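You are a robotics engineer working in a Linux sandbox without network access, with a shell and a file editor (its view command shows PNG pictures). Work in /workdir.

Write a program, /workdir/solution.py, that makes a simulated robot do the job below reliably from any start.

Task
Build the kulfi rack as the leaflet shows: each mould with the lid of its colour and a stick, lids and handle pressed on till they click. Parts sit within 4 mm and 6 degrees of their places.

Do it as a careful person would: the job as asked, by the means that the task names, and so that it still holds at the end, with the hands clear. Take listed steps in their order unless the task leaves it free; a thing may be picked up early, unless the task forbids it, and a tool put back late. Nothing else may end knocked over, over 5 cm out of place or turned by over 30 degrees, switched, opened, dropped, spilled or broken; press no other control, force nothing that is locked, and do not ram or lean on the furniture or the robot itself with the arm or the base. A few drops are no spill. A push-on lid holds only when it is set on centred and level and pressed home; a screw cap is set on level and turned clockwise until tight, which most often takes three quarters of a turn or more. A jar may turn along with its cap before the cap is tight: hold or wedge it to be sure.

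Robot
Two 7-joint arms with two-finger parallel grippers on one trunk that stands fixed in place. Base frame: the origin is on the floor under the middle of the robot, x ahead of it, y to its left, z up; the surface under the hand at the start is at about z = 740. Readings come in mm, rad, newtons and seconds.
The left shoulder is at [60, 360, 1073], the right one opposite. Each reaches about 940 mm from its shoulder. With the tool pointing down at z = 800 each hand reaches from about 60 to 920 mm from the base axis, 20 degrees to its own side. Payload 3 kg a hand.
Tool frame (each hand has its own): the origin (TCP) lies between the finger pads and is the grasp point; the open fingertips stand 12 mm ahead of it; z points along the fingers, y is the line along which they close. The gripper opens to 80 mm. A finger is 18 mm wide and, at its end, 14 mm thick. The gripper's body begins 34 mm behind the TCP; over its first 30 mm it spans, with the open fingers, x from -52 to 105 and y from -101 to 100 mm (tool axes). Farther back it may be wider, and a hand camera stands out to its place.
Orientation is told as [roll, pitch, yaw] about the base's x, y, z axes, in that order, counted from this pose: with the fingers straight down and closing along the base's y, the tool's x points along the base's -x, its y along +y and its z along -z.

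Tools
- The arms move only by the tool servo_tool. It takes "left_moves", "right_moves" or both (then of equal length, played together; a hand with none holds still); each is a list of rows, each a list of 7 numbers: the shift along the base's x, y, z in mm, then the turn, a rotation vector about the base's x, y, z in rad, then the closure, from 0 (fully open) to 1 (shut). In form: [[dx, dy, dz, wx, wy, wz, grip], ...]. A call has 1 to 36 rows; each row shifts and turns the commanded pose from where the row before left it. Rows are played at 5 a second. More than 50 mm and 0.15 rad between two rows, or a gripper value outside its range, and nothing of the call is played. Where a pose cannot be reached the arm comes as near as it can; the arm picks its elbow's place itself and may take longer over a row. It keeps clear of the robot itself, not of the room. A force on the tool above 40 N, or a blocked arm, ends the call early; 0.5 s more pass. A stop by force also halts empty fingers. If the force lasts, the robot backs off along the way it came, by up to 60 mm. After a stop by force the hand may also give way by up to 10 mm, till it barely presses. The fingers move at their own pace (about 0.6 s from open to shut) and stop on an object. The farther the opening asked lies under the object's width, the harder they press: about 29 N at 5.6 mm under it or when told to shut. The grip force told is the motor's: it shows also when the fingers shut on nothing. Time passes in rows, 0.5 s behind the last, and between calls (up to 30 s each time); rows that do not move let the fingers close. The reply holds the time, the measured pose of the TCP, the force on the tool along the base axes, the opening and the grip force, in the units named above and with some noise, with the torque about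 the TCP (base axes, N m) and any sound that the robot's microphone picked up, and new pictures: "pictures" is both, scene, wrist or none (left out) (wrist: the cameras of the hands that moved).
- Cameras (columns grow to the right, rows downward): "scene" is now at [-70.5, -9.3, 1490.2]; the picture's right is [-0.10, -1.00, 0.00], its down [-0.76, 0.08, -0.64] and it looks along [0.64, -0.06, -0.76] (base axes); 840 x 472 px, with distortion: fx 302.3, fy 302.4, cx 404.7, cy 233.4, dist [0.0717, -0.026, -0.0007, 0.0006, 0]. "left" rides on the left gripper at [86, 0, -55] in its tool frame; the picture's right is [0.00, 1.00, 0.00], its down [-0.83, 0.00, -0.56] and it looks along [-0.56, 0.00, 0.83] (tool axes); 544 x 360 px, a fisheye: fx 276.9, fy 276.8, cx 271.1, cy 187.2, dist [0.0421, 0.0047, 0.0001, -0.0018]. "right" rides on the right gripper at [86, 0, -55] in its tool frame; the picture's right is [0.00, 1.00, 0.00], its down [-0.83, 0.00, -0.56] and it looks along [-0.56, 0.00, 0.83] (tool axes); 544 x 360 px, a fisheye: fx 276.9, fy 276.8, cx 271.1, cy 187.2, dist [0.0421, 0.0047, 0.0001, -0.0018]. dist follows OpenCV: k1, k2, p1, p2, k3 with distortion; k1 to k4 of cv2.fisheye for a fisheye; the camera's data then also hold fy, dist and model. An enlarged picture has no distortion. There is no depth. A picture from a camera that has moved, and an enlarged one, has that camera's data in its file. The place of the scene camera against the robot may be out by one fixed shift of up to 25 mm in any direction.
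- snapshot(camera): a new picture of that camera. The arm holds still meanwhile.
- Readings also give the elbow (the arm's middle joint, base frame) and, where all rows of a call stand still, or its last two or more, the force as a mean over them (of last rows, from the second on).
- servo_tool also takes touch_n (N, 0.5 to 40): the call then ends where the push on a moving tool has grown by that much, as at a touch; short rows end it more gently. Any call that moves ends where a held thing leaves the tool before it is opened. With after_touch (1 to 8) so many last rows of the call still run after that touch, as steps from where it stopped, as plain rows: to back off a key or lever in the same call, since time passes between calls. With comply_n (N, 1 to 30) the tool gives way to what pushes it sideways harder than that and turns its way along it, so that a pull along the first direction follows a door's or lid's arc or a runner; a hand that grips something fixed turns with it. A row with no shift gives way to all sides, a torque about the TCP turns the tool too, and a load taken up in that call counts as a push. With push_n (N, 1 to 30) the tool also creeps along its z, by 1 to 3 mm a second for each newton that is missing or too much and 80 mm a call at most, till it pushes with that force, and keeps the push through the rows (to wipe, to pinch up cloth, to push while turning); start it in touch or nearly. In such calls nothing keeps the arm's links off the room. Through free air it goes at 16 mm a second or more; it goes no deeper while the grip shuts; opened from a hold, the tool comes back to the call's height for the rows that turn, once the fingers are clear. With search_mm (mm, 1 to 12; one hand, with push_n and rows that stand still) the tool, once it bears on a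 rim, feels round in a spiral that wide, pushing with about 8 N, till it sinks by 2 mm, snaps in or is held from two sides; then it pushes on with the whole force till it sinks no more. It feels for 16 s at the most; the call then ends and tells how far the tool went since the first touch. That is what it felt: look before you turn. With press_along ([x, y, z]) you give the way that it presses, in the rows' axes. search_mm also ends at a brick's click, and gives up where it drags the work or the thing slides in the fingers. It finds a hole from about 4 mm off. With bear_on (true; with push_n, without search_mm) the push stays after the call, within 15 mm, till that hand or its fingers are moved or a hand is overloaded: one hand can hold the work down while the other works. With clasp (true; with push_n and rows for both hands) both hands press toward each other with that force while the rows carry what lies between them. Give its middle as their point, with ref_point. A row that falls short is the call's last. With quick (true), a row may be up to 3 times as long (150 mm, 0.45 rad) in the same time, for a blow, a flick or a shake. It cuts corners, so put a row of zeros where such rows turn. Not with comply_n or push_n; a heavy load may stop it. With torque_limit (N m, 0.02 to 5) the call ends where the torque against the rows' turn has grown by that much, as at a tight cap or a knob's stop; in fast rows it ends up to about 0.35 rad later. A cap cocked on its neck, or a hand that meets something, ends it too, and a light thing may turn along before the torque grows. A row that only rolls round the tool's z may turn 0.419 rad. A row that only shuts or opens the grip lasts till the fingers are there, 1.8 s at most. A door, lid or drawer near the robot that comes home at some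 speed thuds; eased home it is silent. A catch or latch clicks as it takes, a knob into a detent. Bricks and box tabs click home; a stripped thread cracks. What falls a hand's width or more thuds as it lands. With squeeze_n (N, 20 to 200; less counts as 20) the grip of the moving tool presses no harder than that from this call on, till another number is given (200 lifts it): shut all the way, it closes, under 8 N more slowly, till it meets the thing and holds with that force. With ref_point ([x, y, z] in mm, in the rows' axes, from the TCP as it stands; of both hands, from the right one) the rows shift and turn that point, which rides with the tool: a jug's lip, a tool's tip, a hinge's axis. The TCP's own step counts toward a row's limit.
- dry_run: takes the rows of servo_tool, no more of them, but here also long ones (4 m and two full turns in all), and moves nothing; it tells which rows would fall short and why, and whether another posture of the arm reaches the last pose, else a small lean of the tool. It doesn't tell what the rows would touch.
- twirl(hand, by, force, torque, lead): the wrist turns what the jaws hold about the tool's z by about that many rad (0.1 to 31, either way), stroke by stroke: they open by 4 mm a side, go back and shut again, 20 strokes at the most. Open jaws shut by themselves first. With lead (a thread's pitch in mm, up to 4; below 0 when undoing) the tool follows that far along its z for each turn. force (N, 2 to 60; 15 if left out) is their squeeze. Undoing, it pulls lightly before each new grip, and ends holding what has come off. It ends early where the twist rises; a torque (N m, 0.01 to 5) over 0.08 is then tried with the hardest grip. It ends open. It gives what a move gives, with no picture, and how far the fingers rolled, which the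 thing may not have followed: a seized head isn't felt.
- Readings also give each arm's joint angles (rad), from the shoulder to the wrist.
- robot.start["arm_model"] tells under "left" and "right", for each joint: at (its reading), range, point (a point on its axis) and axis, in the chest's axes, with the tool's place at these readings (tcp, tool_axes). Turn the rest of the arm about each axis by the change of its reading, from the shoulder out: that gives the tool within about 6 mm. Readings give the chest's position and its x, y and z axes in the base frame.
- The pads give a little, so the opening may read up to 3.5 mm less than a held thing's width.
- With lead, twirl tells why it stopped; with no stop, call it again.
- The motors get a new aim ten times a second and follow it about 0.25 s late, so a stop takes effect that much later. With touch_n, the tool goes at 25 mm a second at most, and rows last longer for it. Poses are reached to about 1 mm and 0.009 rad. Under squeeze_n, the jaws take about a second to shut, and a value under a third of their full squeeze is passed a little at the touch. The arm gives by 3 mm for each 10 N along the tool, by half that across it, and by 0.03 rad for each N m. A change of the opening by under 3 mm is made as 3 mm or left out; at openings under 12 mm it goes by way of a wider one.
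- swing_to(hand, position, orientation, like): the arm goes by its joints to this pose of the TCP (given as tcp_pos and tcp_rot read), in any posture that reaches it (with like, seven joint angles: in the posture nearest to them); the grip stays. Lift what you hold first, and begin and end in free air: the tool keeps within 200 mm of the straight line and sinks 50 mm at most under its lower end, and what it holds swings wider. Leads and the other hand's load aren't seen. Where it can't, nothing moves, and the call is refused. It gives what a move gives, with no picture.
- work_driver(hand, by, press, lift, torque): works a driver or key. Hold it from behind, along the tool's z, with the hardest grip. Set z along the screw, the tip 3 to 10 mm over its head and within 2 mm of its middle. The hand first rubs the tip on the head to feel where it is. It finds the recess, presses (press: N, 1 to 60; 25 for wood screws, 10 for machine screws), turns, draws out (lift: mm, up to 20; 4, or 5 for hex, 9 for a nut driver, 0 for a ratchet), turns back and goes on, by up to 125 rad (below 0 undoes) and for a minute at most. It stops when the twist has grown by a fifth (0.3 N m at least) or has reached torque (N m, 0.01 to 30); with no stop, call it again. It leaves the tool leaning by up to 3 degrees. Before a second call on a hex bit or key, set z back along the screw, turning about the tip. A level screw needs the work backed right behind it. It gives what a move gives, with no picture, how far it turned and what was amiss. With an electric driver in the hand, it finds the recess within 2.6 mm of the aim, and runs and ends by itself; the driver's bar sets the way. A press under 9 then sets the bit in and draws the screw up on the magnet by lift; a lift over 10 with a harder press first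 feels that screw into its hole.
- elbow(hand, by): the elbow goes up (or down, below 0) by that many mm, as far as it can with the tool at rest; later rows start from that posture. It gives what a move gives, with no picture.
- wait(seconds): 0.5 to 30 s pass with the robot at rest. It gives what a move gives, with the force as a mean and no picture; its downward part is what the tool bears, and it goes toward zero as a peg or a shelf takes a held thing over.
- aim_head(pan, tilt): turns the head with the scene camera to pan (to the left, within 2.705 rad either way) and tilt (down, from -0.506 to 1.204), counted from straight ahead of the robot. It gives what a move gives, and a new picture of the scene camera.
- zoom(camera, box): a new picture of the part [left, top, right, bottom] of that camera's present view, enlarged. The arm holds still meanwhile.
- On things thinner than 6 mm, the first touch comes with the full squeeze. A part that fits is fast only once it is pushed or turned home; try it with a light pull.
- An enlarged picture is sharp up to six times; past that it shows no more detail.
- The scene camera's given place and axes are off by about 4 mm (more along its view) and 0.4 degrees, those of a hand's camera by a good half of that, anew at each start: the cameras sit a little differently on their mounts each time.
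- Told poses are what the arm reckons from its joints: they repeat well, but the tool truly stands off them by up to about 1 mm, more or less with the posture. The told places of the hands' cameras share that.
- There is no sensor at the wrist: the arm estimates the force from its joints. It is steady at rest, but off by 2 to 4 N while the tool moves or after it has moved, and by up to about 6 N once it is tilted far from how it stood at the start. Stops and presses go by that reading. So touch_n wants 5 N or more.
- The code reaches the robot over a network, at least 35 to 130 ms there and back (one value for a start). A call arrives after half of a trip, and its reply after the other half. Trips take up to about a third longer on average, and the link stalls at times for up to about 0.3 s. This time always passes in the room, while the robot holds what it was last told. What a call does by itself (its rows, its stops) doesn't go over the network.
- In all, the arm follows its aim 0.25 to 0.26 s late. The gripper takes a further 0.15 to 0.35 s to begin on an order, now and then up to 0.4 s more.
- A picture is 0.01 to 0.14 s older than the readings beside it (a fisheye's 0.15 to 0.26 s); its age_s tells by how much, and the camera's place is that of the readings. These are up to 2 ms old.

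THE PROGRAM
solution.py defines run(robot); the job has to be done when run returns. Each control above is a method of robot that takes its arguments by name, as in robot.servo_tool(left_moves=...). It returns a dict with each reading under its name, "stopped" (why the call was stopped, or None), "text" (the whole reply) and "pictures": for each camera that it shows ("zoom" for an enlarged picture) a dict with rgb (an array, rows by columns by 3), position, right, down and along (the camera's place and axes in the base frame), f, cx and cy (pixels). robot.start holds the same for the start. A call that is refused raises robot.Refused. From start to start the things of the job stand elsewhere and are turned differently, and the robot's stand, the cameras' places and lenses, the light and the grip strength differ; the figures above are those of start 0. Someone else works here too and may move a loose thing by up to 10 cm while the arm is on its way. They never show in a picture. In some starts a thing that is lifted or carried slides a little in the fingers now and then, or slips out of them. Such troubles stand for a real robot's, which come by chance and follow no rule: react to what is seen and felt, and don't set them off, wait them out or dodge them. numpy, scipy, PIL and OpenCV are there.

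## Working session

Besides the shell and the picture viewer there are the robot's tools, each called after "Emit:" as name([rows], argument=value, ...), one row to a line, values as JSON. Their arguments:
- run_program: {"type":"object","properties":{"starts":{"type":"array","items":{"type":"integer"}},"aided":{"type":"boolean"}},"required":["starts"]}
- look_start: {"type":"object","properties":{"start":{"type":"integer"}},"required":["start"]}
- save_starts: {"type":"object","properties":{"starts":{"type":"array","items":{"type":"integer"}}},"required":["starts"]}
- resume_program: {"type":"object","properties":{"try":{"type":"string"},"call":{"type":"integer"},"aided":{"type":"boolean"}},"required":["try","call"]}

Start 0 reads:
time_s: 0.0
left_tcp_pos: [481.3, 60.4, 1044.5]
left_tcp_rot: [0.0, 0.0, -0.002]
left_wrist_force: [0.0, 0.0, 0.0]
left_wrist_torque: [0.0, 0.0, 0.0]
left_finger_gap: 80.0
left_finger_force: 0.0
left_joint angles: [0.501, -0.063, 0.115, 2.215, 0.009, 0.99, 0.611]
left_elbow: [109.8, 321.9, 1392.9]
right_tcp_pos: [579.0, -371.0, 1066.7]
right_tcp_rot: [0.002, 0.0, -0.005]
right_wrist_force: [0.0, 0.0, 0.0]
right_wrist_torque: [0.0, 0.0, 0.0]
right_finger_gap: 80.0
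right_finger_force: 0.0
right_joint angles: [-0.024, -0.079, 0.003, 2.173, 0.002, 1.047, -0.017]
right_elbow: [118.0, -361.0, 1394.0]
chest position: [-0.1, -0.2, 1072.9]
chest axes: [[1.0, -0.0002, 0.0], [0.0002, 1.0, 0.0], [0.0, 0.0, 1.0]]
head pan, tilt: [-0.099, 0.871]
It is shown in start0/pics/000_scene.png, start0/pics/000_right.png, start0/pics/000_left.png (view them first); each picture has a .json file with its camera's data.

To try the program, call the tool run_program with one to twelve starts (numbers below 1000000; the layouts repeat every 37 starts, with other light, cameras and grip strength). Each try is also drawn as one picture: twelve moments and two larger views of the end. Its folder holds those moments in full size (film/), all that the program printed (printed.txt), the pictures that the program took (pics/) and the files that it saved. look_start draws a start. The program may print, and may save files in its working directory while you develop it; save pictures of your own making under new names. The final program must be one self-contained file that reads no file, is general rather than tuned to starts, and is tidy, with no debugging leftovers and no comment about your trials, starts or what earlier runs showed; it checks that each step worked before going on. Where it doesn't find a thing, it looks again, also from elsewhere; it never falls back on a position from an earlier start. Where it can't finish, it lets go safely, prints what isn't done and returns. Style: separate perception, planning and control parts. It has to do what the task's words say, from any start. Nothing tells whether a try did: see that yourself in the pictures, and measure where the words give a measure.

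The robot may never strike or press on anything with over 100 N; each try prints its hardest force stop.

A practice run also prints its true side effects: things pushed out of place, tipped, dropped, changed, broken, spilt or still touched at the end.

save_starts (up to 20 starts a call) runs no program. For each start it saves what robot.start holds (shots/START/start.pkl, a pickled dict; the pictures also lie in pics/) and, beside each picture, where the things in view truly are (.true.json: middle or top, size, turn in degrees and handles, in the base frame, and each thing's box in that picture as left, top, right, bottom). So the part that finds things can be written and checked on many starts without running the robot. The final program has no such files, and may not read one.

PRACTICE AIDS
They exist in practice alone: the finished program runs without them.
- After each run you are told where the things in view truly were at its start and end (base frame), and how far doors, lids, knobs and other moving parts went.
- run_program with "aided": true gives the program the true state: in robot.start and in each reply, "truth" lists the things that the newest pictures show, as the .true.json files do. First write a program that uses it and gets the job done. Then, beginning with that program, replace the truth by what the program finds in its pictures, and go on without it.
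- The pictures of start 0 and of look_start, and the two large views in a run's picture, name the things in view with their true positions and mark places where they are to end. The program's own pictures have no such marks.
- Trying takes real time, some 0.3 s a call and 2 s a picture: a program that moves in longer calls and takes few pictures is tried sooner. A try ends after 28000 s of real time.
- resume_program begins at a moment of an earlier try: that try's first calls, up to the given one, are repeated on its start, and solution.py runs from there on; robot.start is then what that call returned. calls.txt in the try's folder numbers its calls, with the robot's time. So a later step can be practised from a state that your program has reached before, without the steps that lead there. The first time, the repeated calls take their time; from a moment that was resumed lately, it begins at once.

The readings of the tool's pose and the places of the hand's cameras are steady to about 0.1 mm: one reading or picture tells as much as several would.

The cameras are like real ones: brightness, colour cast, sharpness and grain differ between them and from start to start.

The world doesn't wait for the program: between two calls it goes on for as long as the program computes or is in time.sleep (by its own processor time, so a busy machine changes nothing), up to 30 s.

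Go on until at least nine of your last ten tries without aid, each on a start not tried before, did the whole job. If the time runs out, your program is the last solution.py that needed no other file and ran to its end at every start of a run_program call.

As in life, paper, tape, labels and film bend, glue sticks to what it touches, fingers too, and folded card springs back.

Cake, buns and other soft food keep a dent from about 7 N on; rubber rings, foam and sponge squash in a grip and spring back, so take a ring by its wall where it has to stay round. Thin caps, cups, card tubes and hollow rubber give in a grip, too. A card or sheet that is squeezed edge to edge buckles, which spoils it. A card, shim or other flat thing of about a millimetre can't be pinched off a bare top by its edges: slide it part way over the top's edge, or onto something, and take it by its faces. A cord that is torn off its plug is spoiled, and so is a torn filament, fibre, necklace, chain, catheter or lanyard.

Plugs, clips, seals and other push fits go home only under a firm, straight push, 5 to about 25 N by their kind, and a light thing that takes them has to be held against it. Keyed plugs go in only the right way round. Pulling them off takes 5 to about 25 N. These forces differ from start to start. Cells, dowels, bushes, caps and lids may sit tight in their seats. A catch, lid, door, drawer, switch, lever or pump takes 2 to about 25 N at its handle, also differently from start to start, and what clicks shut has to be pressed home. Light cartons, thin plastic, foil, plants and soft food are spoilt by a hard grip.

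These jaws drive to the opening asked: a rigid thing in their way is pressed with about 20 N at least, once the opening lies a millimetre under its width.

```bash
cd /workdir; ls -laR . | head -50; cat start0/pics/*.json; nproc; free -g; python3 -c "import numpy, scipy, cv2, PIL, sys; print(sys.version, numpy.__version__, scipy.__version__, cv2.__version__)"
```

```text
.:
total 16
drwxr-xr-x  4 agent agent 4096 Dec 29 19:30 .
drwxr-xr-x 22 root  root  4096 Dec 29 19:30 ..
drwxr-xr-x  2 agent agent 4096 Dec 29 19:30 pics
drwxr-xr-x  3 agent agent 4096 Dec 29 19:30 start0

./pics:
total 8
drwxr-xr-x 2 agent agent 4096 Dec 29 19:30 .
drwxr-xr-x 4 agent agent 4096 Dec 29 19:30 ..

./start0:
total 12
drwxr-xr-x 3 agent agent 4096 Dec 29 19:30 .
drwxr-xr-x 4 agent agent 4096 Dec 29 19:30 ..
drwxr-xr-x 2 agent agent 4096 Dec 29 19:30 pics

./start0/pics:
total 1148
drwxr-xr-x 2 agent agent   4096 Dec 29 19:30 .
drwxr-xr-x 3 agent agent   4096 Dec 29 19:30 ..
-rw-r--r-- 1 agent agent    269 Jan  1  1970 000_left.json
-rw-r--r-- 1 agent agent 318523 Jan  1  1970 000_left.png
-rw-r--r-- 1 agent agent    271 Jan  1  1970 000_right.json
-rw-r--r-- 1 agent agent 277816 Jan  1  1970 000_right.png
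-rw-r--r-- 1 agent agent    271 Jan  1  1970 000_scene.json
-rw-r--r-- 1 agent agent 553534 Jan  1  1970 000_scene.png
{"position": [395.4, 60.5, 1098.7], "right": [0.0017, 1.0, 0.0007], "down": [0.8276, -0.0019, 0.5614], "along": [0.5614, -0.0004, -0.8276], "f": 276.9, "cx": 271.1, "cy": 187.2, "fy": 276.8, "dist": [0.0421, 0.0047, 0.0001, -0.0018], "model": "fisheye", "age_s": 0.239}{"position": [493.8, -370.7, 1122.6], "right": [0.0065, 1.0, 0.0025], "down": [0.8277, -0.0068, 0.5613], "along": [0.5613, -0.0017, -0.8277], "f": 276.9, "cx": 271.1, "cy": 187.2, "fy": 276.8, "dist": [0.0421, 0.0047, 0.0001, -0.0018], "model": "fisheye", "age_s": 0.246}{"position": [-70.5, -9.3, 1490.2], "right": [-0.0994, -0.9951, 0.0], "down": [-0.7611, 0.076, -0.6442], "along": [0.641, -0.064, -0.7649], "f": 302.3, "cx": 404.7, "cy": 233.4, "fy": 302.4, "dist": [0.0717, -0.026, -0.0007, 0.0006, 0], "model": "radial", "age_s": 0.037}2
               total        used        free      shared  buff/cache   available
Mem:               3           0           3           0           0           3
Swap:              0           0           0
3.13.15 (main, Aug  5 2026, 12:25:43) [GCC 15.3.0] 2.3.5 1.16.1 4.12.0
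```

View /workdir/start0/pics/000_scene.png

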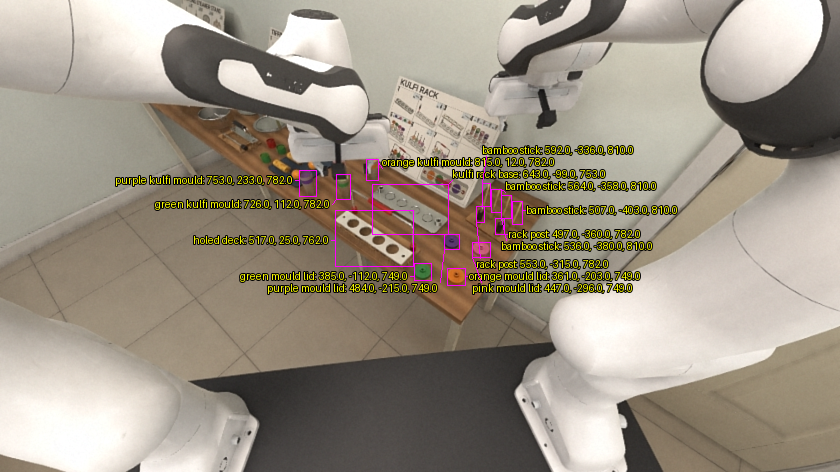

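View /workdir/start0/pics/000_left.png

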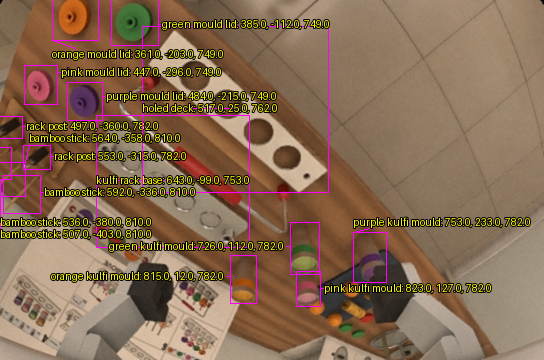

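View /workdir/start0/pics/000_right.png

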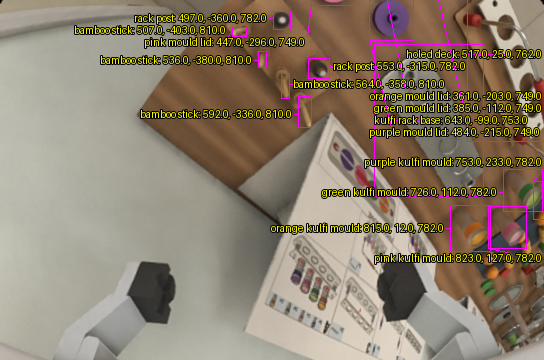

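Emit:
save_starts(starts=[0,1,2,3,4,5,6,7,8,9,10,11,12,13,14,15,16,17,18,19])

```text
shots/0: start.pkl, pics/000_scene.true.json, pics/000_right.true.json, pics/000_left.true.json
shots/1: start.pkl, pics/000_scene.true.json, pics/000_right.true.json, pics/000_left.true.json
shots/2: start.pkl, pics/000_scene.true.json, pics/000_right.true.json, pics/000_left.true.json
shots/3: start.pkl, pics/000_scene.true.json, pics/000_right.true.json, pics/000_left.true.json
shots/4: start.pkl, pics/000_scene.true.json, pics/000_right.true.json, pics/000_left.true.json
shots/5: start.pkl, pics/000_scene.true.json, pics/000_right.true.json, pics/000_left.true.json
shots/6: start.pkl, pics/000_scene.true.json, pics/000_right.true.json, pics/000_left.true.json
shots/7: start.pkl, pics/000_scene.true.json, pics/000_right.true.json, pics/000_left.true.json
shots/8: start.pkl, pics/000_scene.true.json, pics/000_right.true.json, pics/000_left.true.json
shots/9: start.pkl, pics/000_scene.true.json, pics/000_right.true.json, pics/000_left.true.json
shots/10: start.pkl, pics/000_scene.true.json, pics/000_right.true.json, pics/000_left.true.json
shots/11: start.pkl, pics/000_scene.true.json, pics/000_right.true.json, pics/000_left.true.json
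shots/12: start.pkl, pics/000_scene.true.json, pics/000_right.true.json, pics/000_left.true.json
shots/13: start.pkl, pics/000_scene.true.json, pics/000_right.true.json, pics/000_left.true.json
shots/14: start.pkl, pics/000_scene.true.json, pics/000_right.true.json, pics/000_left.true.json
shots/15: start.pkl, pics/000_scene.true.json, pics/000_right.true.json, pics/000_left.true.json
shots/16: start.pkl, pics/000_scene.true.json, pics/000_right.true.json, pics/000_left.true.json
shots/17: start.pkl, pics/000_scene.true.json, pics/000_right.true.json, pics/000_left.true.json
shots/18: start.pkl, pics/000_scene.true.json, pics/000_right.true.json, pics/000_left.true.json
shots/19: start.pkl, pics/000_scene.true.json, pics/000_right.true.json, pics/000_left.true.json
```

Emit:
look_start(start=1)

```text
time_s: 0.0
left_tcp_pos: [561.3, 292.6, 990.5]
left_tcp_rot: [0.0, 0.0, 0.0]
left_wrist_force: [0.0, 0.0, 0.0]
left_wrist_torque: [0.0, 0.0, 0.0]
left_finger_gap: 79.9
left_finger_force: 0.0
left_joint angles: [0.096, -0.021, 0.037, 2.318, 0.002, 0.845, 0.133]
left_elbow: [135.1, 350.2, 1390.9]
right_tcp_pos: [638.2, -223.8, 1046.0]
right_tcp_rot: [-0.002, 0.002, 0.0]
right_wrist_force: [0.0, 0.0, 0.0]
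right_wrist_torque: [0.0, 0.0, 0.0]
right_finger_gap: 79.9
right_finger_force: 0.0
right_joint angles: [0.155, 0.162, 0.08, 1.929, -0.016, 1.054, 0.243]
right_elbow: [189.0, -333.0, 1372.0]
chest position: [0.1, -0.1, 1073.0]
chest axes: [[1.0, -0.0002, 0.0], [0.0002, 1.0, 0.0], [0.0, 0.0, 1.0]]
head pan, tilt: [0.044, 0.857]
pictures: runs/002_start1/pics/000_scene.png, runs/002_start1/pics/000_right.png, runs/002_start1/pics/000_left.png
```

```bash
cd /workdir; cat shots/0/pics/000_scene.true.json; echo; python3 -c "
import pickle
s=pickle.load(open('shots/0/start.pkl','rb'))
for k,v in s.items():
    if k=='pictures':
        for c,p in v.items(): print(c,{a:(b if a!='rgb' else b.shape) for a,b in p.items()})
    else: print(k,v)
"
```

```text
{"time_s": 0.0, "things": [{"name": "kulfi rack base", "centre": [643.0, -99.0, 753.0], "size": [276.0, 84.0, 26.0], "yaw": -135.0, "tilt": 0, "foot_top_z": [740.0, 766.0], "box": [372, 184, 448, 234]}, {"name": "rack post", "centre": [553.0, -315.0, 782.0], "size": [18.0, 18.0, 68.0], "yaw": -142.0, "tilt": 0, "foot_top_z": [748.0, 816.0], "box": [476, 206, 484, 222]}, {"name": "rack post", "centre": [497.0, -360.0, 782.0], "size": [18.0, 18.0, 68.0], "yaw": -142.0, "tilt": 0, "foot_top_z": [748.0, 816.0], "box": [495, 218, 504, 234]}, {"name": "holed deck", "centre": [517.0, 25.0, 762.0], "size": [272.0, 54.0, 5.0], "yaw": -135.0, "tilt": 0, "foot_top_z": [760.0, 765.0], "box": [335, 210, 413, 266]}, {"name": "orange kulfi mould", "centre": [815.0, 12.0, 782.0], "size": [41.0, 41.0, 85.0], "yaw": 180.0, "tilt": 0, "foot_top_z": [740.0, 825.0], "box": [366, 159, 378, 180]}, {"name": "bamboo stick", "centre": [592.0, -336.0, 810.0], "size": [5.0, 5.0, 125.0], "yaw": -142.0, "tilt": 0, "foot_top_z": [748.0, 873.0], "box": [482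, 183, 490, 206]}, {"name": "green kulfi mould", "centre": [726.0, 112.0, 782.0], "size": [41.0, 41.0, 85.0], "yaw": -127.0, "tilt": 0, "foot_top_z": [740.0, 825.0], "box": [336, 174, 350, 199]}, {"name": "bamboo stick", "centre": [564.0, -358.0, 810.0], "size": [5.0, 5.0, 125.0], "yaw": -142.0, "tilt": 0, "foot_top_z": [748.0, 873.0], "box": [491, 189, 501, 212]}, {"name": "pink kulfi mould", "centre": [823.0, 127.0, 782.0], "size": [41.0, 41.0, 85.0], "yaw": -154.0, "tilt": 0, "foot_top_z": [740.0, 825.0]}, {"name": "bamboo stick", "centre": [536.0, -380.0, 810.0], "size": [5.0, 5.0, 125.0], "yaw": -142.0, "tilt": 0, "foot_top_z": [748.0, 873.0], "box": [501, 195, 511, 218]}, {"name": "purple kulfi mould", "centre": [753.0, 233.0, 782.0], "size": [41.0, 41.0, 85.0], "yaw": 120.0, "tilt": 0, "foot_top_z": [740.0, 825.0], "box": [299, 170, 316, 196]}, {"name": "bamboo stick", "centre": [507.0, -403.0, 810.0], "size": [5.0, 5.0, 125.0], "yaw": -142.0, "tilt": 0, "foot_top_z": [748.0, 873.0], "box": [512, 201, 522, 224]}, {"name": "orange mould lid", "centre": [361.0, -203.0, 749.0], "size": [47.0, 47.0, 19.0], "yaw": -171.0, "tilt": 0, "foot_top_z": [740.0, 759.0], "box": [447, 268, 465, 285]}, {"name": "green mould lid", "centre": [385.0, -112.0, 749.0], "size": [47.0, 47.0, 19.0], "yaw": -136.0, "tilt": 0, "foot_top_z": [740.0, 759.0], "box": [414, 263, 431, 280]}, {"name": "pink mould lid", "centre": [447.0, -296.0, 749.0], "size": [47.0, 47.0, 19.0], "yaw": 147.0, "tilt": 0, "foot_top_z": [740.0, 759.0], "box": [472, 242, 490, 257]}, {"name": "purple mould lid", "centre": [484.0, -215.0, 749.0], "size": [47.0, 47.0, 19.0], "yaw": -67.0, "tilt": 0, "foot_top_z": [740.0, 759.0], "box": [444, 234, 459, 249]}]}
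stopped None
text time_s: 0.0
left_tcp_pos: [481.3, 60.4, 1044.5]
left_tcp_rot: [0.0, 0.0, -0.002]
left_wrist_force: [0.0, 0.0, 0.0]
left_wrist_torque: [0.0, 0.0, 0.0]
left_finger_gap: 80.0
left_finger_force: 0.0
left_joint angles: [0.501, -0.063, 0.115, 2.215, 0.009, 0.99, 0.611]
left_elbow: [109.8, 321.9, 1392.9]
right_tcp_pos: [579.0, -371.0, 1066.7]
right_tcp_rot: [0.002, 0.0, -0.005]
right_wrist_force: [0.0, 0.0, 0.0]
right_wrist_torque: [0.0, 0.0, 0.0]
right_finger_gap: 80.0
right_finger_force: 0.0
right_joint angles: [-0.024, -0.079, 0.003, 2.173, 0.002, 1.047, -0.017]
right_elbow: [118.0, -361.0, 1394.0]
chest position: [-0.1, -0.2, 1072.9]
chest axes: [[1.0, -0.0002, 0.0], [0.0002, 1.0, 0.0], [0.0, 0.0, 1.0]]
head pan, tilt: [-0.099, 0.871]
time_s 0.0
left_tcp_pos [481.3, 60.4, 1044.5]
left_tcp_rot [0.0, 0.0, -0.002]
left_wrist_force [0.0, 0.0, 0.0]
left_wrist_torque [0.0, 0.0, 0.0]
left_finger_gap 80.0
left_finger_force 0.0
left_joint angles [0.501, -0.063, 0.115, 2.215, 0.009, 0.99, 0.611]
left_elbow [109.8, 321.9, 1392.9]
right_tcp_pos [579.0, -371.0, 1066.7]
right_tcp_rot [0.002, 0.0, -0.005]
right_wrist_force [0.0, 0.0, 0.0]
right_wrist_torque [0.0, 0.0, 0.0]
right_finger_gap 80.0
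right_finger_force 0.0
right_joint angles [-0.024, -0.079, 0.003, 2.173, 0.002, 1.047, -0.017]
right_elbow [118.0, -361.0, 1394.0]
chest position [-0.1, -0.2, 1072.9]
chest axes [[1.0, -0.0002, 0.0], [0.0002, 1.0, 0.0], [0.0, 0.0, 1.0]]
head pan, tilt [-0.099, 0.871]
scene {'position': array([ -70.5,   -9.3, 1490.2]), 'right': array([-0.0994, -0.9951,  0.    ]), 'down': array([-0.7611,  0.076 , -0.6442]), 'along': array([ 0.641 , -0.064 , -0.7649]), 'f': 302.3, 'cx': 404.7, 'cy': 233.4, 'fy': 302.4, 'dist': array([ 0.0717, -0.026 , -0.0007,  0.0006,  0.    ]), 'model': 'radial', 'age_s': 0.037, 'rgb': (472, 840, 3)}
right {'position': array([ 493.8, -370.7, 1122.6]), 'right': array([0.0065, 1.    , 0.0025]), 'down': array([ 0.8277, -0.0068,  0.5613]), 'along': array([ 0.5613, -0.0017, -0.8277]), 'f': 276.9, 'cx': 271.1, 'cy': 187.2, 'fy': 276.8, 'dist': array([ 0.0421,  0.0047,  0.0001, -0.0018]), 'model': 'fisheye', 'age_s': 0.246, 'rgb': (360, 544, 3)}
left {'position': array([ 395.4,   60.5, 1098.7]), 'right': array([1.7e-03, 1.0e+00, 7.0e-04]), 'down': array([ 0.8276, -0.0019,  0.5614]), 'along': array([ 5.614e-01, -4.000e-04, -8.276e-01]), 'f': 276.9, 'cx': 271.1, 'cy': 187.2, 'fy': 276.8, 'dist': array([ 0.0421,  0.0047,  0.0001, -0.0018]), 'model': 'fisheye', 'age_s': 0.239, 'rgb': (360, 544, 3)}
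arm_model {'left': {'at': [0.50056, -0.06248, 0.11606, 2.21465, 0.00855, 0.9896, 0.61052], 'range': [[-2.86234, 2.86234], [-1.72788, 1.72788], [-2.86234, 2.86234], [0.10472, 3.03687], [-2.86234, 2.86234], [-0.57596, 3.12414], [-3.64774, 2.07694]], 'point': [[60.0, 360.0, 0.0], [60.0, 360.0, 0.0], [42.7, 369.5, 315.4], [109.9, 321.8, 320.5], [409.3, 111.0, 178.4], [409.3, 111.0, 178.4], [481.3, 60.5, 71.4]], 'axis': [[0.0, 0.0, -1.0], [0.4799, 0.8773, 0.0], [0.0547, -0.0299, -0.9981], [0.578, 0.816, 0.0072], [-0.6841, 0.4797, 0.5495], [0.5742, 0.8187, 0.0], [0.0005, -0.0003, 1.0]], 'slides': [False, False, False, False, False, False, False], 'tcp': [481.2, 60.6, -28.6], 'tool_axes': [[-1.0, 0.0011, 0.0005], [0.0011, 1.0, 0.0003], [-0.0005, 0.0003, -1.0]]}, 'right': {'at': [-0.02513, -0.07802, 0.00349, 2.17328, 0.00262, 1.0472, -0.01745], 'range': [[-2.86234, 2.86234], [-1.72788, 1.72788], [-2.86234, 2.86234], [0.10472, 3.03687], [-2.86234, 2.86234], [-0.57596, 3.12414], [-3.64774, 2.07694]], 'point': [[60.0, -360.0, 0.0], [60.0, -360.0, 0.0], [35.4, -359.4, 315.0], [117.6, -361.2, 321.5], [491.2, -369.4, 200.6], [491.2, -369.4, 200.6], [579.1, -371.2, 93.6]], 'axis': [[0.0, 0.0, 1.0], [0.0252, 0.9997, 0.0], [-0.078, 0.002, 0.997], [0.0218, 0.9998, -0.0003], [0.8655, -0.019, -0.5006], [0.0231, 0.9997, 0.002], [-0.0007, 0.002, -1.0]], 'slides': [False, False, False, False, False, False, False], 'tcp': [579.0, -371.0, -6.4], 'tool_axes': [[-1.0, 0.0057, 0.0007], [0.0057, 1.0, 0.002], [-0.0007, 0.002, -1.0]]}}
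```

View /workdir/runs/002_start1/pics/000_scene.png

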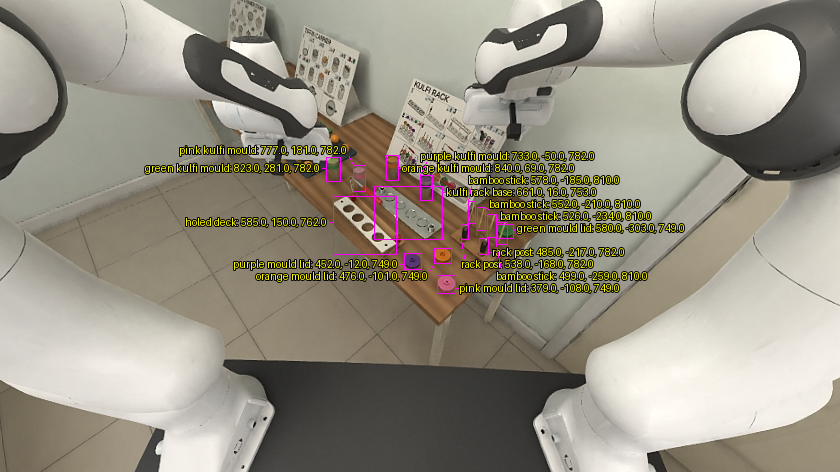

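Emit:
save_starts(starts=[20,21,22,23,24,25,26,27,28,29,30,31,32,33,34,35,36])

```text
shots/20: start.pkl, pics/000_scene.true.json, pics/000_right.true.json, pics/000_left.true.json
shots/21: start.pkl, pics/000_scene.true.json, pics/000_right.true.json, pics/000_left.true.json
shots/22: start.pkl, pics/000_scene.true.json, pics/000_right.true.json, pics/000_left.true.json
shots/23: start.pkl, pics/000_scene.true.json, pics/000_right.true.json, pics/000_left.true.json
shots/24: start.pkl, pics/000_scene.true.json, pics/000_right.true.json, pics/000_left.true.json
shots/25: start.pkl, pics/000_scene.true.json, pics/000_right.true.json, pics/000_left.true.json
shots/26: start.pkl, pics/000_scene.true.json, pics/000_right.true.json, pics/000_left.true.json
shots/27: start.pkl, pics/000_scene.true.json, pics/000_right.true.json, pics/000_left.true.json
shots/28: start.pkl, pics/000_scene.true.json, pics/000_right.true.json, pics/000_left.true.json
shots/29: start.pkl, pics/000_scene.true.json, pics/000_right.true.json, pics/000_left.true.json
shots/30: start.pkl, pics/000_scene.true.json, pics/000_right.true.json, pics/000_left.true.json
shots/31: start.pkl, pics/000_scene.true.json, pics/000_right.true.json, pics/000_left.true.json
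shots/32: start.pkl, pics/000_scene.true.json, pics/000_right.true.json, pics/000_left.true.json
shots/33: start.pkl, pics/000_scene.true.json, pics/000_right.true.json, pics/000_left.true.json
shots/34: start.pkl, pics/000_scene.true.json, pics/000_right.true.json, pics/000_left.true.json
shots/35: start.pkl, pics/000_scene.true.json, pics/000_right.true.json, pics/000_left.true.json
shots/36: start.pkl, pics/000_scene.true.json, pics/000_right.true.json, pics/000_left.true.json
```

```bash
cd /workdir; cat > tab.py <<'E'
import json,pickle,numpy as np
for s in range(37):
    T={}
    for c in ['scene','left','right']:
        for t in json.load(open(f'shots/{s}/pics/000_{c}.true.json'))['things']:
            T[(t['name'],tuple(t['centre']))]=t
    b=[t for t in T.values() if t['name']=='kulfi rack base'][0]
    a=np.radians(b['yaw']); R=np.array([[np.cos(a),np.sin(a)],[-np.sin(a),np.cos(a)]])
    print('==',s,'base',b['centre'],b['yaw'],b['size'], len(T))
    out=[]
    for t in sorted(T.values(),key=lambda t:t['name']):
        if t is b: continue
        p=R@(np.array(t['centre'][:2])-b['centre'][:2])
        n=t['name'].replace('kulfi ','').replace('mould lid','lid').replace('bamboo ','').replace('rack ','')
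        out.append(f"{n}({p[0]:.0f},{p[1]:.0f}"+(f";{(t['yaw']-b['yaw']+180)%360-180:.0f})" if n in('holed deck','post') or 'handle' in n else ')'))
    print('  ',' '.join(out))
E
python3 tab.py; python3 - <<'E'
import json
S={}
for s in range(37):
  for c in ['scene','left','right']:
    for t in json.load(open(f'/workdir/shots/{s}/pics/000_{c}.true.json'))['things']:
        S.setdefault(t['name'],set()).add((tuple(t['size']),tuple(t['foot_top_z'])))
for k,v in S.items(): print(k,v)
E
```

```text
== 0 base [643.0, -99.0, 753.0] -135.0 [276.0, 84.0, 26.0] 16
   stick(204,132) stick(239,127) stick(274,123) stick(311,119) green mould(-208,-91) green lid(192,-173) holed deck(1,-177;0) orange mould(-200,43) orange lid(273,-126) pink mould(-287,-33) pink lid(278,1) purple mould(-313,-157) purple lid(194,-30) post(216,89;-7) post(288,81;-7)
== 1 base [661.0, 16.0, 753.0] -135.0 [276.0, 84.0, 26.0] 16
   stick(201,83) stick(237,83) stick(272,81) stick(309,80) green mould(-302,-73) green lid(283,168) holed deck(-41,-148;-3) orange mould(-164,89) orange lid(214,-48) pink mould(-199,-35) pink lid(287,-112) purple mould(-4,98) purple lid(168,-128) post(217,43;-2) post(289,40;-2)
== 2 base [702.0, 68.0, 753.0] -136.0 [276.0, 84.0, 26.0] 16
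   stick(182,150) stick(218,142) stick(253,135) stick(288,127) green mould(-287,-59) green lid(212,-90) holed deck(18,-148;1) orange mould(-208,-51) orange lid(306,-101) pink mould(-209,-142) pink lid(298,-4) purple mould(-216,21) purple lid(204,0) post(192,107;-12) post(263,92;-12)
== 3 base [640.0, -87.0, 753.0] -129.0 [276.0, 84.0, 26.0] 16
   stick(191,-7) stick(223,9) stick(256,24) stick(289,39) green mould(-277,-40) green lid(267,-116) holed deck(-9,-142;-6) orange mould(-202,-80) orange lid(296,-195) pink mould(-230,36) pink lid(293,119) purple mould(-235,-145) purple lid(185,-157) post(224,-36;25) post(290,-5;25)
== 4 base [692.0, -147.0, 753.0] -129.0 [276.0, 84.0, 26.0] 16
   stick(196,-13) stick(232,-13) stick(267,-12) stick(303,-13) green mould(-329,-205) green lid(276,99) holed deck(6,-168;6) orange mould(-196,-127) orange lid(130,176) pink mould(-332,-129) pink lid(328,-144) purple mould(-300,12) purple lid(193,-160) post(213,-53;0) post(285,-53;0)
== 5 base [590.0, 39.0, 753.0] -101.0 [276.0, 84.0, 26.0] 16
   stick(173,95) stick(208,102) stick(244,109) stick(279,115) green mould(-290,6) green lid(252,-119) holed deck(46,-164;1) orange mould(-223,-89) orange lid(328,-127) pink mould(-206,-189) pink lid(308,-23) purple mould(-316,-84) purple lid(228,-13) post(198,59;11) post(269,73;11)
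== 6 base [612.0, -49.0, 753.0] -131.0 [276.0, 84.0, 26.0] 16
   stick(201,53) stick(238,54) stick(274,55) stick(310,56) green mould(-308,146) green lid(211,-157) holed deck(-10,-150;0) orange mould(95,88) orange lid(293,-133) pink mould(-299,-57) pink lid(195,-60) purple mould(-205,-84) purple lid(241,182) post(221,14;2) post(292,16;2)
== 7 base [654.0, -75.0, 753.0] -140.0 [276.0, 84.0, 26.0] 16
   stick(158,193) stick(193,201) stick(229,209) stick(264,216) green mould(-271,-93) green lid(237,-138) holed deck(37,-133;5) orange mould(-161,-185) orange lid(331,-104) pink mould(-200,-91) pink lid(266,69) purple mould(-188,1) purple lid(210,-19) post(184,158;12) post(255,173;12)
== 8 base [650.0, -83.0, 753.0] -132.0 [276.0, 84.0, 26.0] 16
   stick(204,71) stick(240,70) stick(276,67) stick(312,66) green mould(-183,-10) green lid(261,-169) holed deck(-22,-140;-2) orange mould(-214,-109) orange lid(321,-59) pink mould(-314,-68) pink lid(305,189) purple mould(-284,32) purple lid(201,-86) post(220,30;-3) post(292,26;-3)
== 9 base [667.0, 35.0, 753.0] -135.0 [276.0, 84.0, 26.0] 16
   stick(185,76) stick(220,84) stick(255,92) stick(290,100) green mould(-300,-156) green lid(188,-48) holed deck(-2,-138;-1) orange mould(-204,-52) orange lid(305,-138) pink mould(-302,5) pink lid(268,-63) purple mould(67,91) purple lid(207,228) post(211,40;13) post(281,57;13)
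== 10 base [635.0, -169.0, 753.0] -127.0 [276.0, 84.0, 26.0] 16
   stick(195,115) stick(230,113) stick(266,112) stick(302,111) green mould(-294,-141) green lid(189,-241) holed deck(-71,-194;-4) orange mould(-246,-10) orange lid(283,-203) pink mould(-340,-49) pink lid(235,-74) purple mould(-239,64) purple lid(121,-158) post(210,75;-2) post(283,72;-2)
== 11 base [737.0, 23.0, 753.0] -126.0 [276.0, 84.0, 26.0] 16
   stick(189,16) stick(224,10) stick(260,3) stick(294,-4) green mould(-183,77) green lid(183,-219) holed deck(-42,-172;-13) orange mould(-237,-78) orange lid(258,-213) pink mould(-287,63) pink lid(181,-145) purple mould(-302,-37) purple lid(265,97) post(199,-27;-10) post(270,-40;-10)
== 12 base [690.0, -72.0, 753.0] -130.0 [276.0, 84.0, 26.0] 16
   stick(212,24) stick(248,20) stick(284,16) stick(320,12) green mould(-205,-10) green lid(191,-86) holed deck(-15,-175;-11) orange mould(-203,-155) orange lid(292,-182) pink mould(-292,11) pink lid(305,-97) purple mould(-295,-83) purple lid(227,104) post(226,-17;-6) post(297,-25;-6)
== 13 base [529.0, -21.0, 753.0] -95.0 [276.0, 84.0, 26.0] 16
   stick(183,96) stick(219,97) stick(255,99) stick(291,101) green mould(-260,-143) green lid(277,-154) holed deck(53,-171;7) orange mould(-191,-74) orange lid(288,-56) pink mould(-321,9) pink lid(184,250) purple mould(-168,-162) purple lid(195,-26) post(203,57;2) post(275,59;2)
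== 14 base [685.0, -23.0, 753.0] 35.0 [276.0, 84.0, 26.0] 16
   stick(-186,-61) stick(-219,-76) stick(-252,-91) stick(-284,-106) green mould(196,182) green lid(-272,149) holed deck(-65,169;-169) orange mould(283,19) orange lid(-361,121) pink mould(222,92) pink lid(-343,37) purple mould(116,203) purple lid(-267,36) post(-219,-32;-156) post(-284,-62;-156)
== 15 base [643.0, -28.0, 753.0] -135.0 [276.0, 84.0, 26.0] 16
   stick(187,71) stick(223,74) stick(258,78) stick(293,81) green mould(-248,-97) green lid(187,-174) holed deck(-0,-153;0) orange mould(-187,22) orange lid(265,-132) pink mould(-323,26) pink lid(296,164) purple mould(-179,-159) purple lid(189,-49) post(208,33;6) post(280,40;6)
== 16 base [575.0, 28.0, 753.0] -91.0 [276.0, 84.0, 26.0] 16
   stick(181,171) stick(216,165) stick(251,157) stick(287,151) green mould(-217,-79) green lid(227,-140) holed deck(-14,-141;6) orange mould(-68,84) orange lid(305,-149) pink mould(-322,-16) pink lid(201,29) purple mould(-244,59) purple lid(195,-48) post(191,129;-11) post(261,115;-11)
== 17 base [649.0, 6.0, 753.0] -132.0 [276.0, 84.0, 26.0] 16
   stick(226,77) stick(262,74) stick(298,70) stick(333,66) green mould(-235,-69) green lid(267,-144) holed deck(11,-147;-5) orange mould(-222,34) orange lid(238,201) pink mould(-305,-48) pink lid(303,-46) purple mould(-231,-145) purple lid(218,-45) post(240,36;-6) post(311,28;-6)
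== 18 base [665.0, 32.0, 753.0] -135.0 [276.0, 84.0, 26.0] 16
   stick(206,134) stick(241,127) stick(276,120) stick(311,112) green mould(-305,-74) green lid(207,4) holed deck(11,-145;0) orange mould(-202,-135) orange lid(308,-155) pink mould(-209,78) pink lid(312,-63) purple mould(-260,8) purple lid(-89,91) post(216,91;-12) post(286,76;-12)
== 19 base [691.0, -10.0, 753.0] -143.0 [276.0, 84.0, 26.0] 16
   stick(191,59) stick(226,61) stick(262,64) stick(299,66) green mould(-179,-124) green lid(214,-138) holed deck(22,-178;6) orange mould(-234,-14) orange lid(296,-111) pink mould(-305,-84) pink lid(301,-34) purple mould(-178,-201) purple lid(239,-50) post(211,20;3) post(283,25;3)
== 20 base [489.0, 96.0, 753.0] -98.0 [276.0, 84.0, 26.0] 16
   stick(196,213) stick(232,218) stick(268,223) stick(303,227) green mould(-138,-208) green lid(268,-150) holed deck(85,-181;7) orange mould(-129,-135) orange lid(357,-103) pink mould(-274,11) pink lid(325,7) purple mould(-222,-91) purple lid(235,55) post(220,176;8) post(291,185;8)
== 21 base [602.0, -123.0, 753.0] -143.0 [276.0, 84.0, 26.0] 16
   stick(157,195) stick(190,207) stick(224,221) stick(257,233) green mould(-203,-134) green lid(245,-80) holed deck(57,-148;11) orange mould(-241,24) orange lid(324,-87) pink mould(-277,-193) pink lid(307,3) purple mould(-190,-56) purple lid(199,20) post(188,164;21) post(255,189;21)
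== 22 base [646.0, -117.0, 753.0] -116.0 [276.0, 84.0, 26.0] 16
   stick(221,-6) stick(254,-21) stick(285,-35) stick(318,-51) green mould(-312,17) green lid(297,-160) holed deck(-36,-180;-14) orange mould(-252,-64) orange lid(189,-197) pink mould(-203,32) pink lid(362,125) purple mould(-253,94) purple lid(255,-264) post(220,-50;-25) post(286,-80;-25)
== 23 base [505.0, 86.0, 753.0] -92.0 [276.0, 84.0, 26.0] 16
   stick(184,103) stick(219,105) stick(255,106) stick(291,106) green mould(-87,91) green lid(225,263) holed deck(-51,-129;3) orange mould(-190,78) orange lid(159,-123) pink mould(-234,-155) pink lid(261,-73) purple mould(-259,75) purple lid(252,-162) post(203,64;1) post(275,66;1)
== 24 base [645.0, -88.0, 753.0] -135.0 [276.0, 84.0, 26.0] 16
   stick(200,80) stick(236,78) stick(272,76) stick(308,74) green mould(-214,4) green lid(250,-164) holed deck(14,-150;7) orange mould(-174,-175) orange lid(241,-64) pink mould(-221,-83) pink lid(325,-47) purple mould(-277,-157) purple lid(218,147) post(216,39;-3) post(288,35;-3)
== 25 base [637.0, -143.0, 753.0] -132.0 [276.0, 84.0, 26.0] 16
   stick(223,128) stick(258,118) stick(292,107) stick(327,96) green mould(-188,-32) green lid(254,-167) holed deck(11,-197;-5) orange mould(-190,-190) orange lid(331,-200) pink mould(-218,70) pink lid(339,-35) purple mould(-291,-53) purple lid(257,-21) post(228,86;-18) post(296,64;-18)
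== 26 base [560.0, 31.0, 753.0] -86.0 [276.0, 84.0, 26.0] 16
   stick(203,62) stick(238,56) stick(273,49) stick(309,43) green mould(-298,-99) green lid(180,-147) holed deck(-14,-137;-4) orange mould(-240,47) orange lid(276,-174) pink mould(-240,-27) pink lid(281,-67) purple mould(-341,16) purple lid(187,-73) post(213,19;-11) post(284,6;-11)
== 27 base [736.0, 33.0, 753.0] 30.0 [276.0, 84.0, 26.0] 16
   stick(-173,-86) stick(-207,-99) stick(-241,-111) stick(-274,-123) green mould(247,181) green lid(-363,45) holed deck(-81,159;-163) orange mould(111,208) orange lid(-285,93) pink mould(283,77) pink lid(-231,-273) purple mould(211,12) purple lid(-138,-183) post(-204,-55;-160) post(-271,-80;-160)
== 28 base [596.0, 76.0, 753.0] 113.0 [276.0, 84.0, 26.0] 16
   stick(-236,70) stick(-263,93) stick(-290,116) stick(-316,141) green mould(288,109) green lid(-187,228) holed deck(24,198;160) orange mould(194,-137) orange lid(-283,242) pink mould(244,-68) pink lid(-330,-75) purple mould(293,-1) purple lid(-314,10) post(-222,111;139) post(-277,159;139)
== 29 base [725.0, -5.0, 753.0] -129.0 [276.0, 84.0, 26.0] 16
   stick(186,20) stick(222,15) stick(258,11) stick(294,6) green mould(-297,-142) green lid(228,-180) holed deck(16,-144;-4) orange mould(-199,-86) orange lid(310,-178) pink mould(-234,-8) pink lid(319,-101) purple mould(-221,68) purple lid(205,-256) post(200,-22;-7) post(271,-31;-7)
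== 30 base [699.0, -13.0, 753.0] -137.0 [276.0, 84.0, 26.0] 16
   stick(180,161) stick(213,175) stick(245,191) stick(278,206) green mould(-190,-16) green lid(188,-164) holed deck(5,-131;2) orange mould(-274,-148) orange lid(281,-115) pink mould(-284,-19) pink lid(248,44) purple mould(-196,-146) purple lid(202,-21) post(213,132;25) post(278,162;25)
== 31 base [671.0, 14.0, 753.0] -131.0 [276.0, 84.0, 26.0] 16
   stick(165,161) stick(198,173) stick(232,186) stick(266,198) green mould(-201,-147) green lid(218,-193) holed deck(-10,-162;-3) orange mould(-270,-84) orange lid(216,-117) pink mould(-301,70) pink lid(207,44) purple mould(-207,-22) purple lid(235,-41) post(195,129;21) post(263,155;21)
== 32 base [749.0, -92.0, 753.0] -135.0 [276.0, 84.0, 26.0] 16
   stick(231,66) stick(266,69) stick(302,71) stick(337,74) green mould(-158,-202) green lid(240,-209) holed deck(42,-182;0) orange mould(-211,16) orange lid(342,-134) pink mould(-189,-100) pink lid(303,-46) purple mould(-250,-182) purple lid(197,-56) post(251,28;4) post(323,33;4)
== 33 base [665.0, 29.0, 753.0] -86.0 [276.0, 84.0, 26.0] 16
   stick(189,72) stick(225,68) stick(260,65) stick(297,60) green mould(-316,12) green lid(174,-167) holed deck(-16,-142;-4) orange mould(-228,38) orange lid(278,-50) pink mould(-279,-114) pink lid(199,188) purple mould(-210,-52) purple lid(189,-71) post(203,31;-6) post(274,23;-6)
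== 34 base [606.0, -9.0, 753.0] -95.0 [276.0, 84.0, 26.0] 16
   stick(199,45) stick(233,54) stick(268,64) stick(303,74) green mould(-260,-85) green lid(218,-142) holed deck(6,-139;3) orange mould(-219,44) orange lid(315,-146) pink mould(-294,60) pink lid(297,-56) purple mould(-243,-159) purple lid(212,-71) post(227,11;16) post(297,30;16)
== 35 base [530.0, 344.0, 753.0] -74.0 [276.0, 84.0, 26.0] 16
   stick(220,-9) stick(255,-16) stick(291,-24) stick(326,-31) green mould(-311,-11) green lid(190,-251) holed deck(-39,-162;-18) orange mould(-221,14) orange lid(324,147) pink mould(-213,125) pink lid(248,-150) purple mould(-269,-94) purple lid(157,-155) post(229,-52;-12) post(300,-66;-12)
== 36 base [662.0, 16.0, 753.0] -138.0 [276.0, 84.0, 26.0] 16
   stick(177,120) stick(213,122) stick(249,123) stick(285,124) green mould(-324,27) green lid(243,-132) holed deck(-51,-148;2) orange mould(-294,-123) orange lid(209,-36) pink mould(-118,89) pink lid(220,195) purple mould(-207,69) purple lid(310,-49) post(196,80;2) post(269,83;2)
kulfi rack base {((276.0, 84.0, 26.0), (740.0, 766.0))}
rack post {((18.0, 18.0, 68.0), (748.0, 816.0))}
holed deck {((272.0, 54.0, 5.0), (760.0, 765.0))}
orange kulfi mould {((41.0, 41.0, 85.0), (740.0, 825.0))}
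bamboo stick {((5.0, 5.0, 125.0), (748.0, 873.0))}
green kulfi mould {((41.0, 41.0, 85.0), (740.0, 825.0))}
pink kulfi mould {((41.0, 41.0, 85.0), (740.0, 825.0))}
purple kulfi mould {((41.0, 41.0, 85.0), (740.0, 825.0))}
orange mould lid {((47.0, 47.0, 19.0), (740.0, 759.0))}
green mould lid {((47.0, 47.0, 19.0), (740.0, 759.0))}
pink mould lid {((47.0, 47.0, 19.0), (740.0, 759.0))}
purple mould lid {((47.0, 47.0, 19.0), (740.0, 759.0))}
```

```bash
cd /workdir; python3 - <<'E'
import cv2,numpy as np
for k in range(0,36,12):
    ims=[cv2.imread(f'shots/{s}/pics/000_scene.png')[40:360,170:670] for s in range(k,k+12)]
    for i,im in enumerate(ims): cv2.putText(im,str(k+i),(5,25),0,0.9,(0,0,255),2)
    cv2.imwrite(f'pics/m{k}.png',np.vstack([np.hstack(ims[i:i+4]) for i in range(0,12,4)]))
E
```

```text
(no output)
```

View /workdir/pics/m0.png

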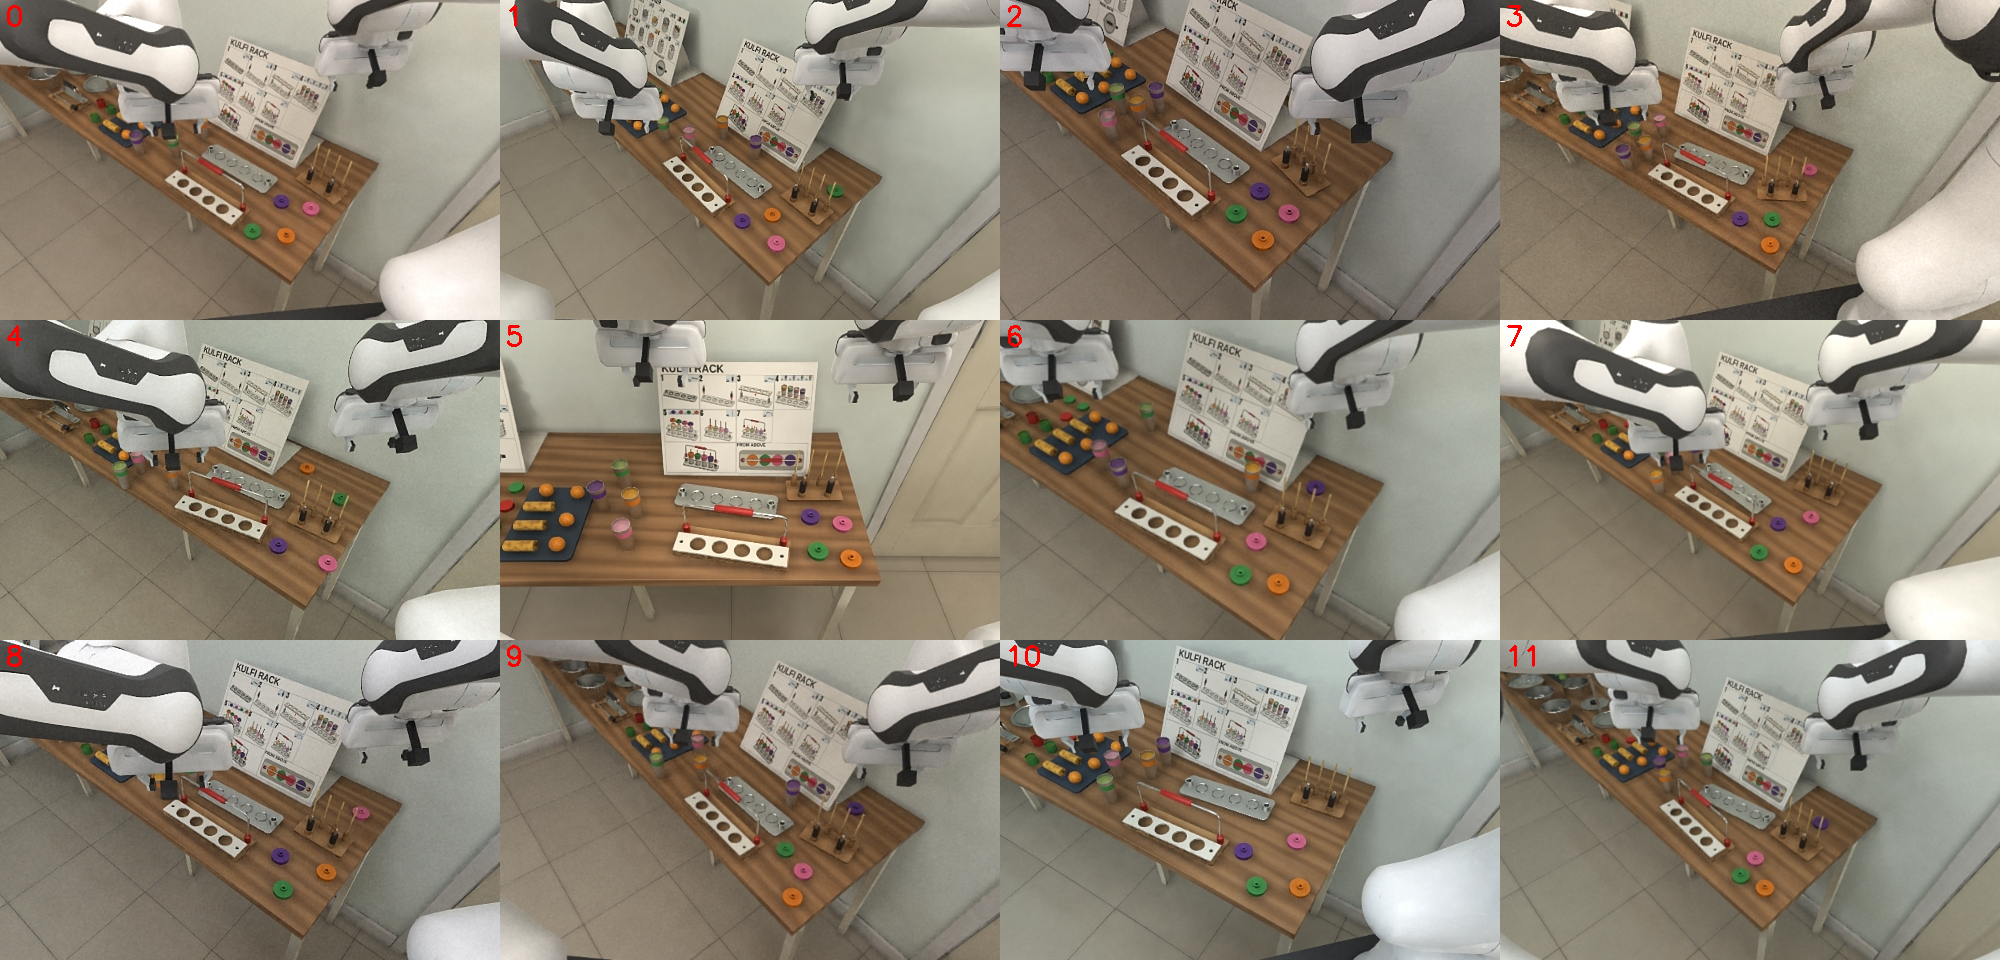

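```bash
cd /workdir; cat > solution.py <<'E'
import numpy as np, json
def run(robot):
    s=robot.start
    print(s.get('truth'))
    rows=lambda d,n:[[d[0]/n,d[1]/n,d[2]/n,0,0,0,0]]*n
    L=np.array([400,450,1100])-s['left_tcp_pos']; R=np.array([400,-450,1100])-s['right_tcp_pos']
    r=robot.servo_tool(left_moves=rows(L,12),right_moves=rows(R,12),pictures='both')
    print(r['text'])
    for box in ([325,70,490,220],[330,85,410,140],[405,85,485,140],[330,130,410,185],[400,160,490,205],[335,195,465,300],[440,150,540,290],[230,160,330,270]):
        r=robot.zoom(camera='scene',box=box)
        print(r['text'])
        print({k:(v if k!='rgb' else v.shape) for k,v in r['pictures']['zoom'].items()})
    print(r.keys())
E
```

```text
(no output)
```

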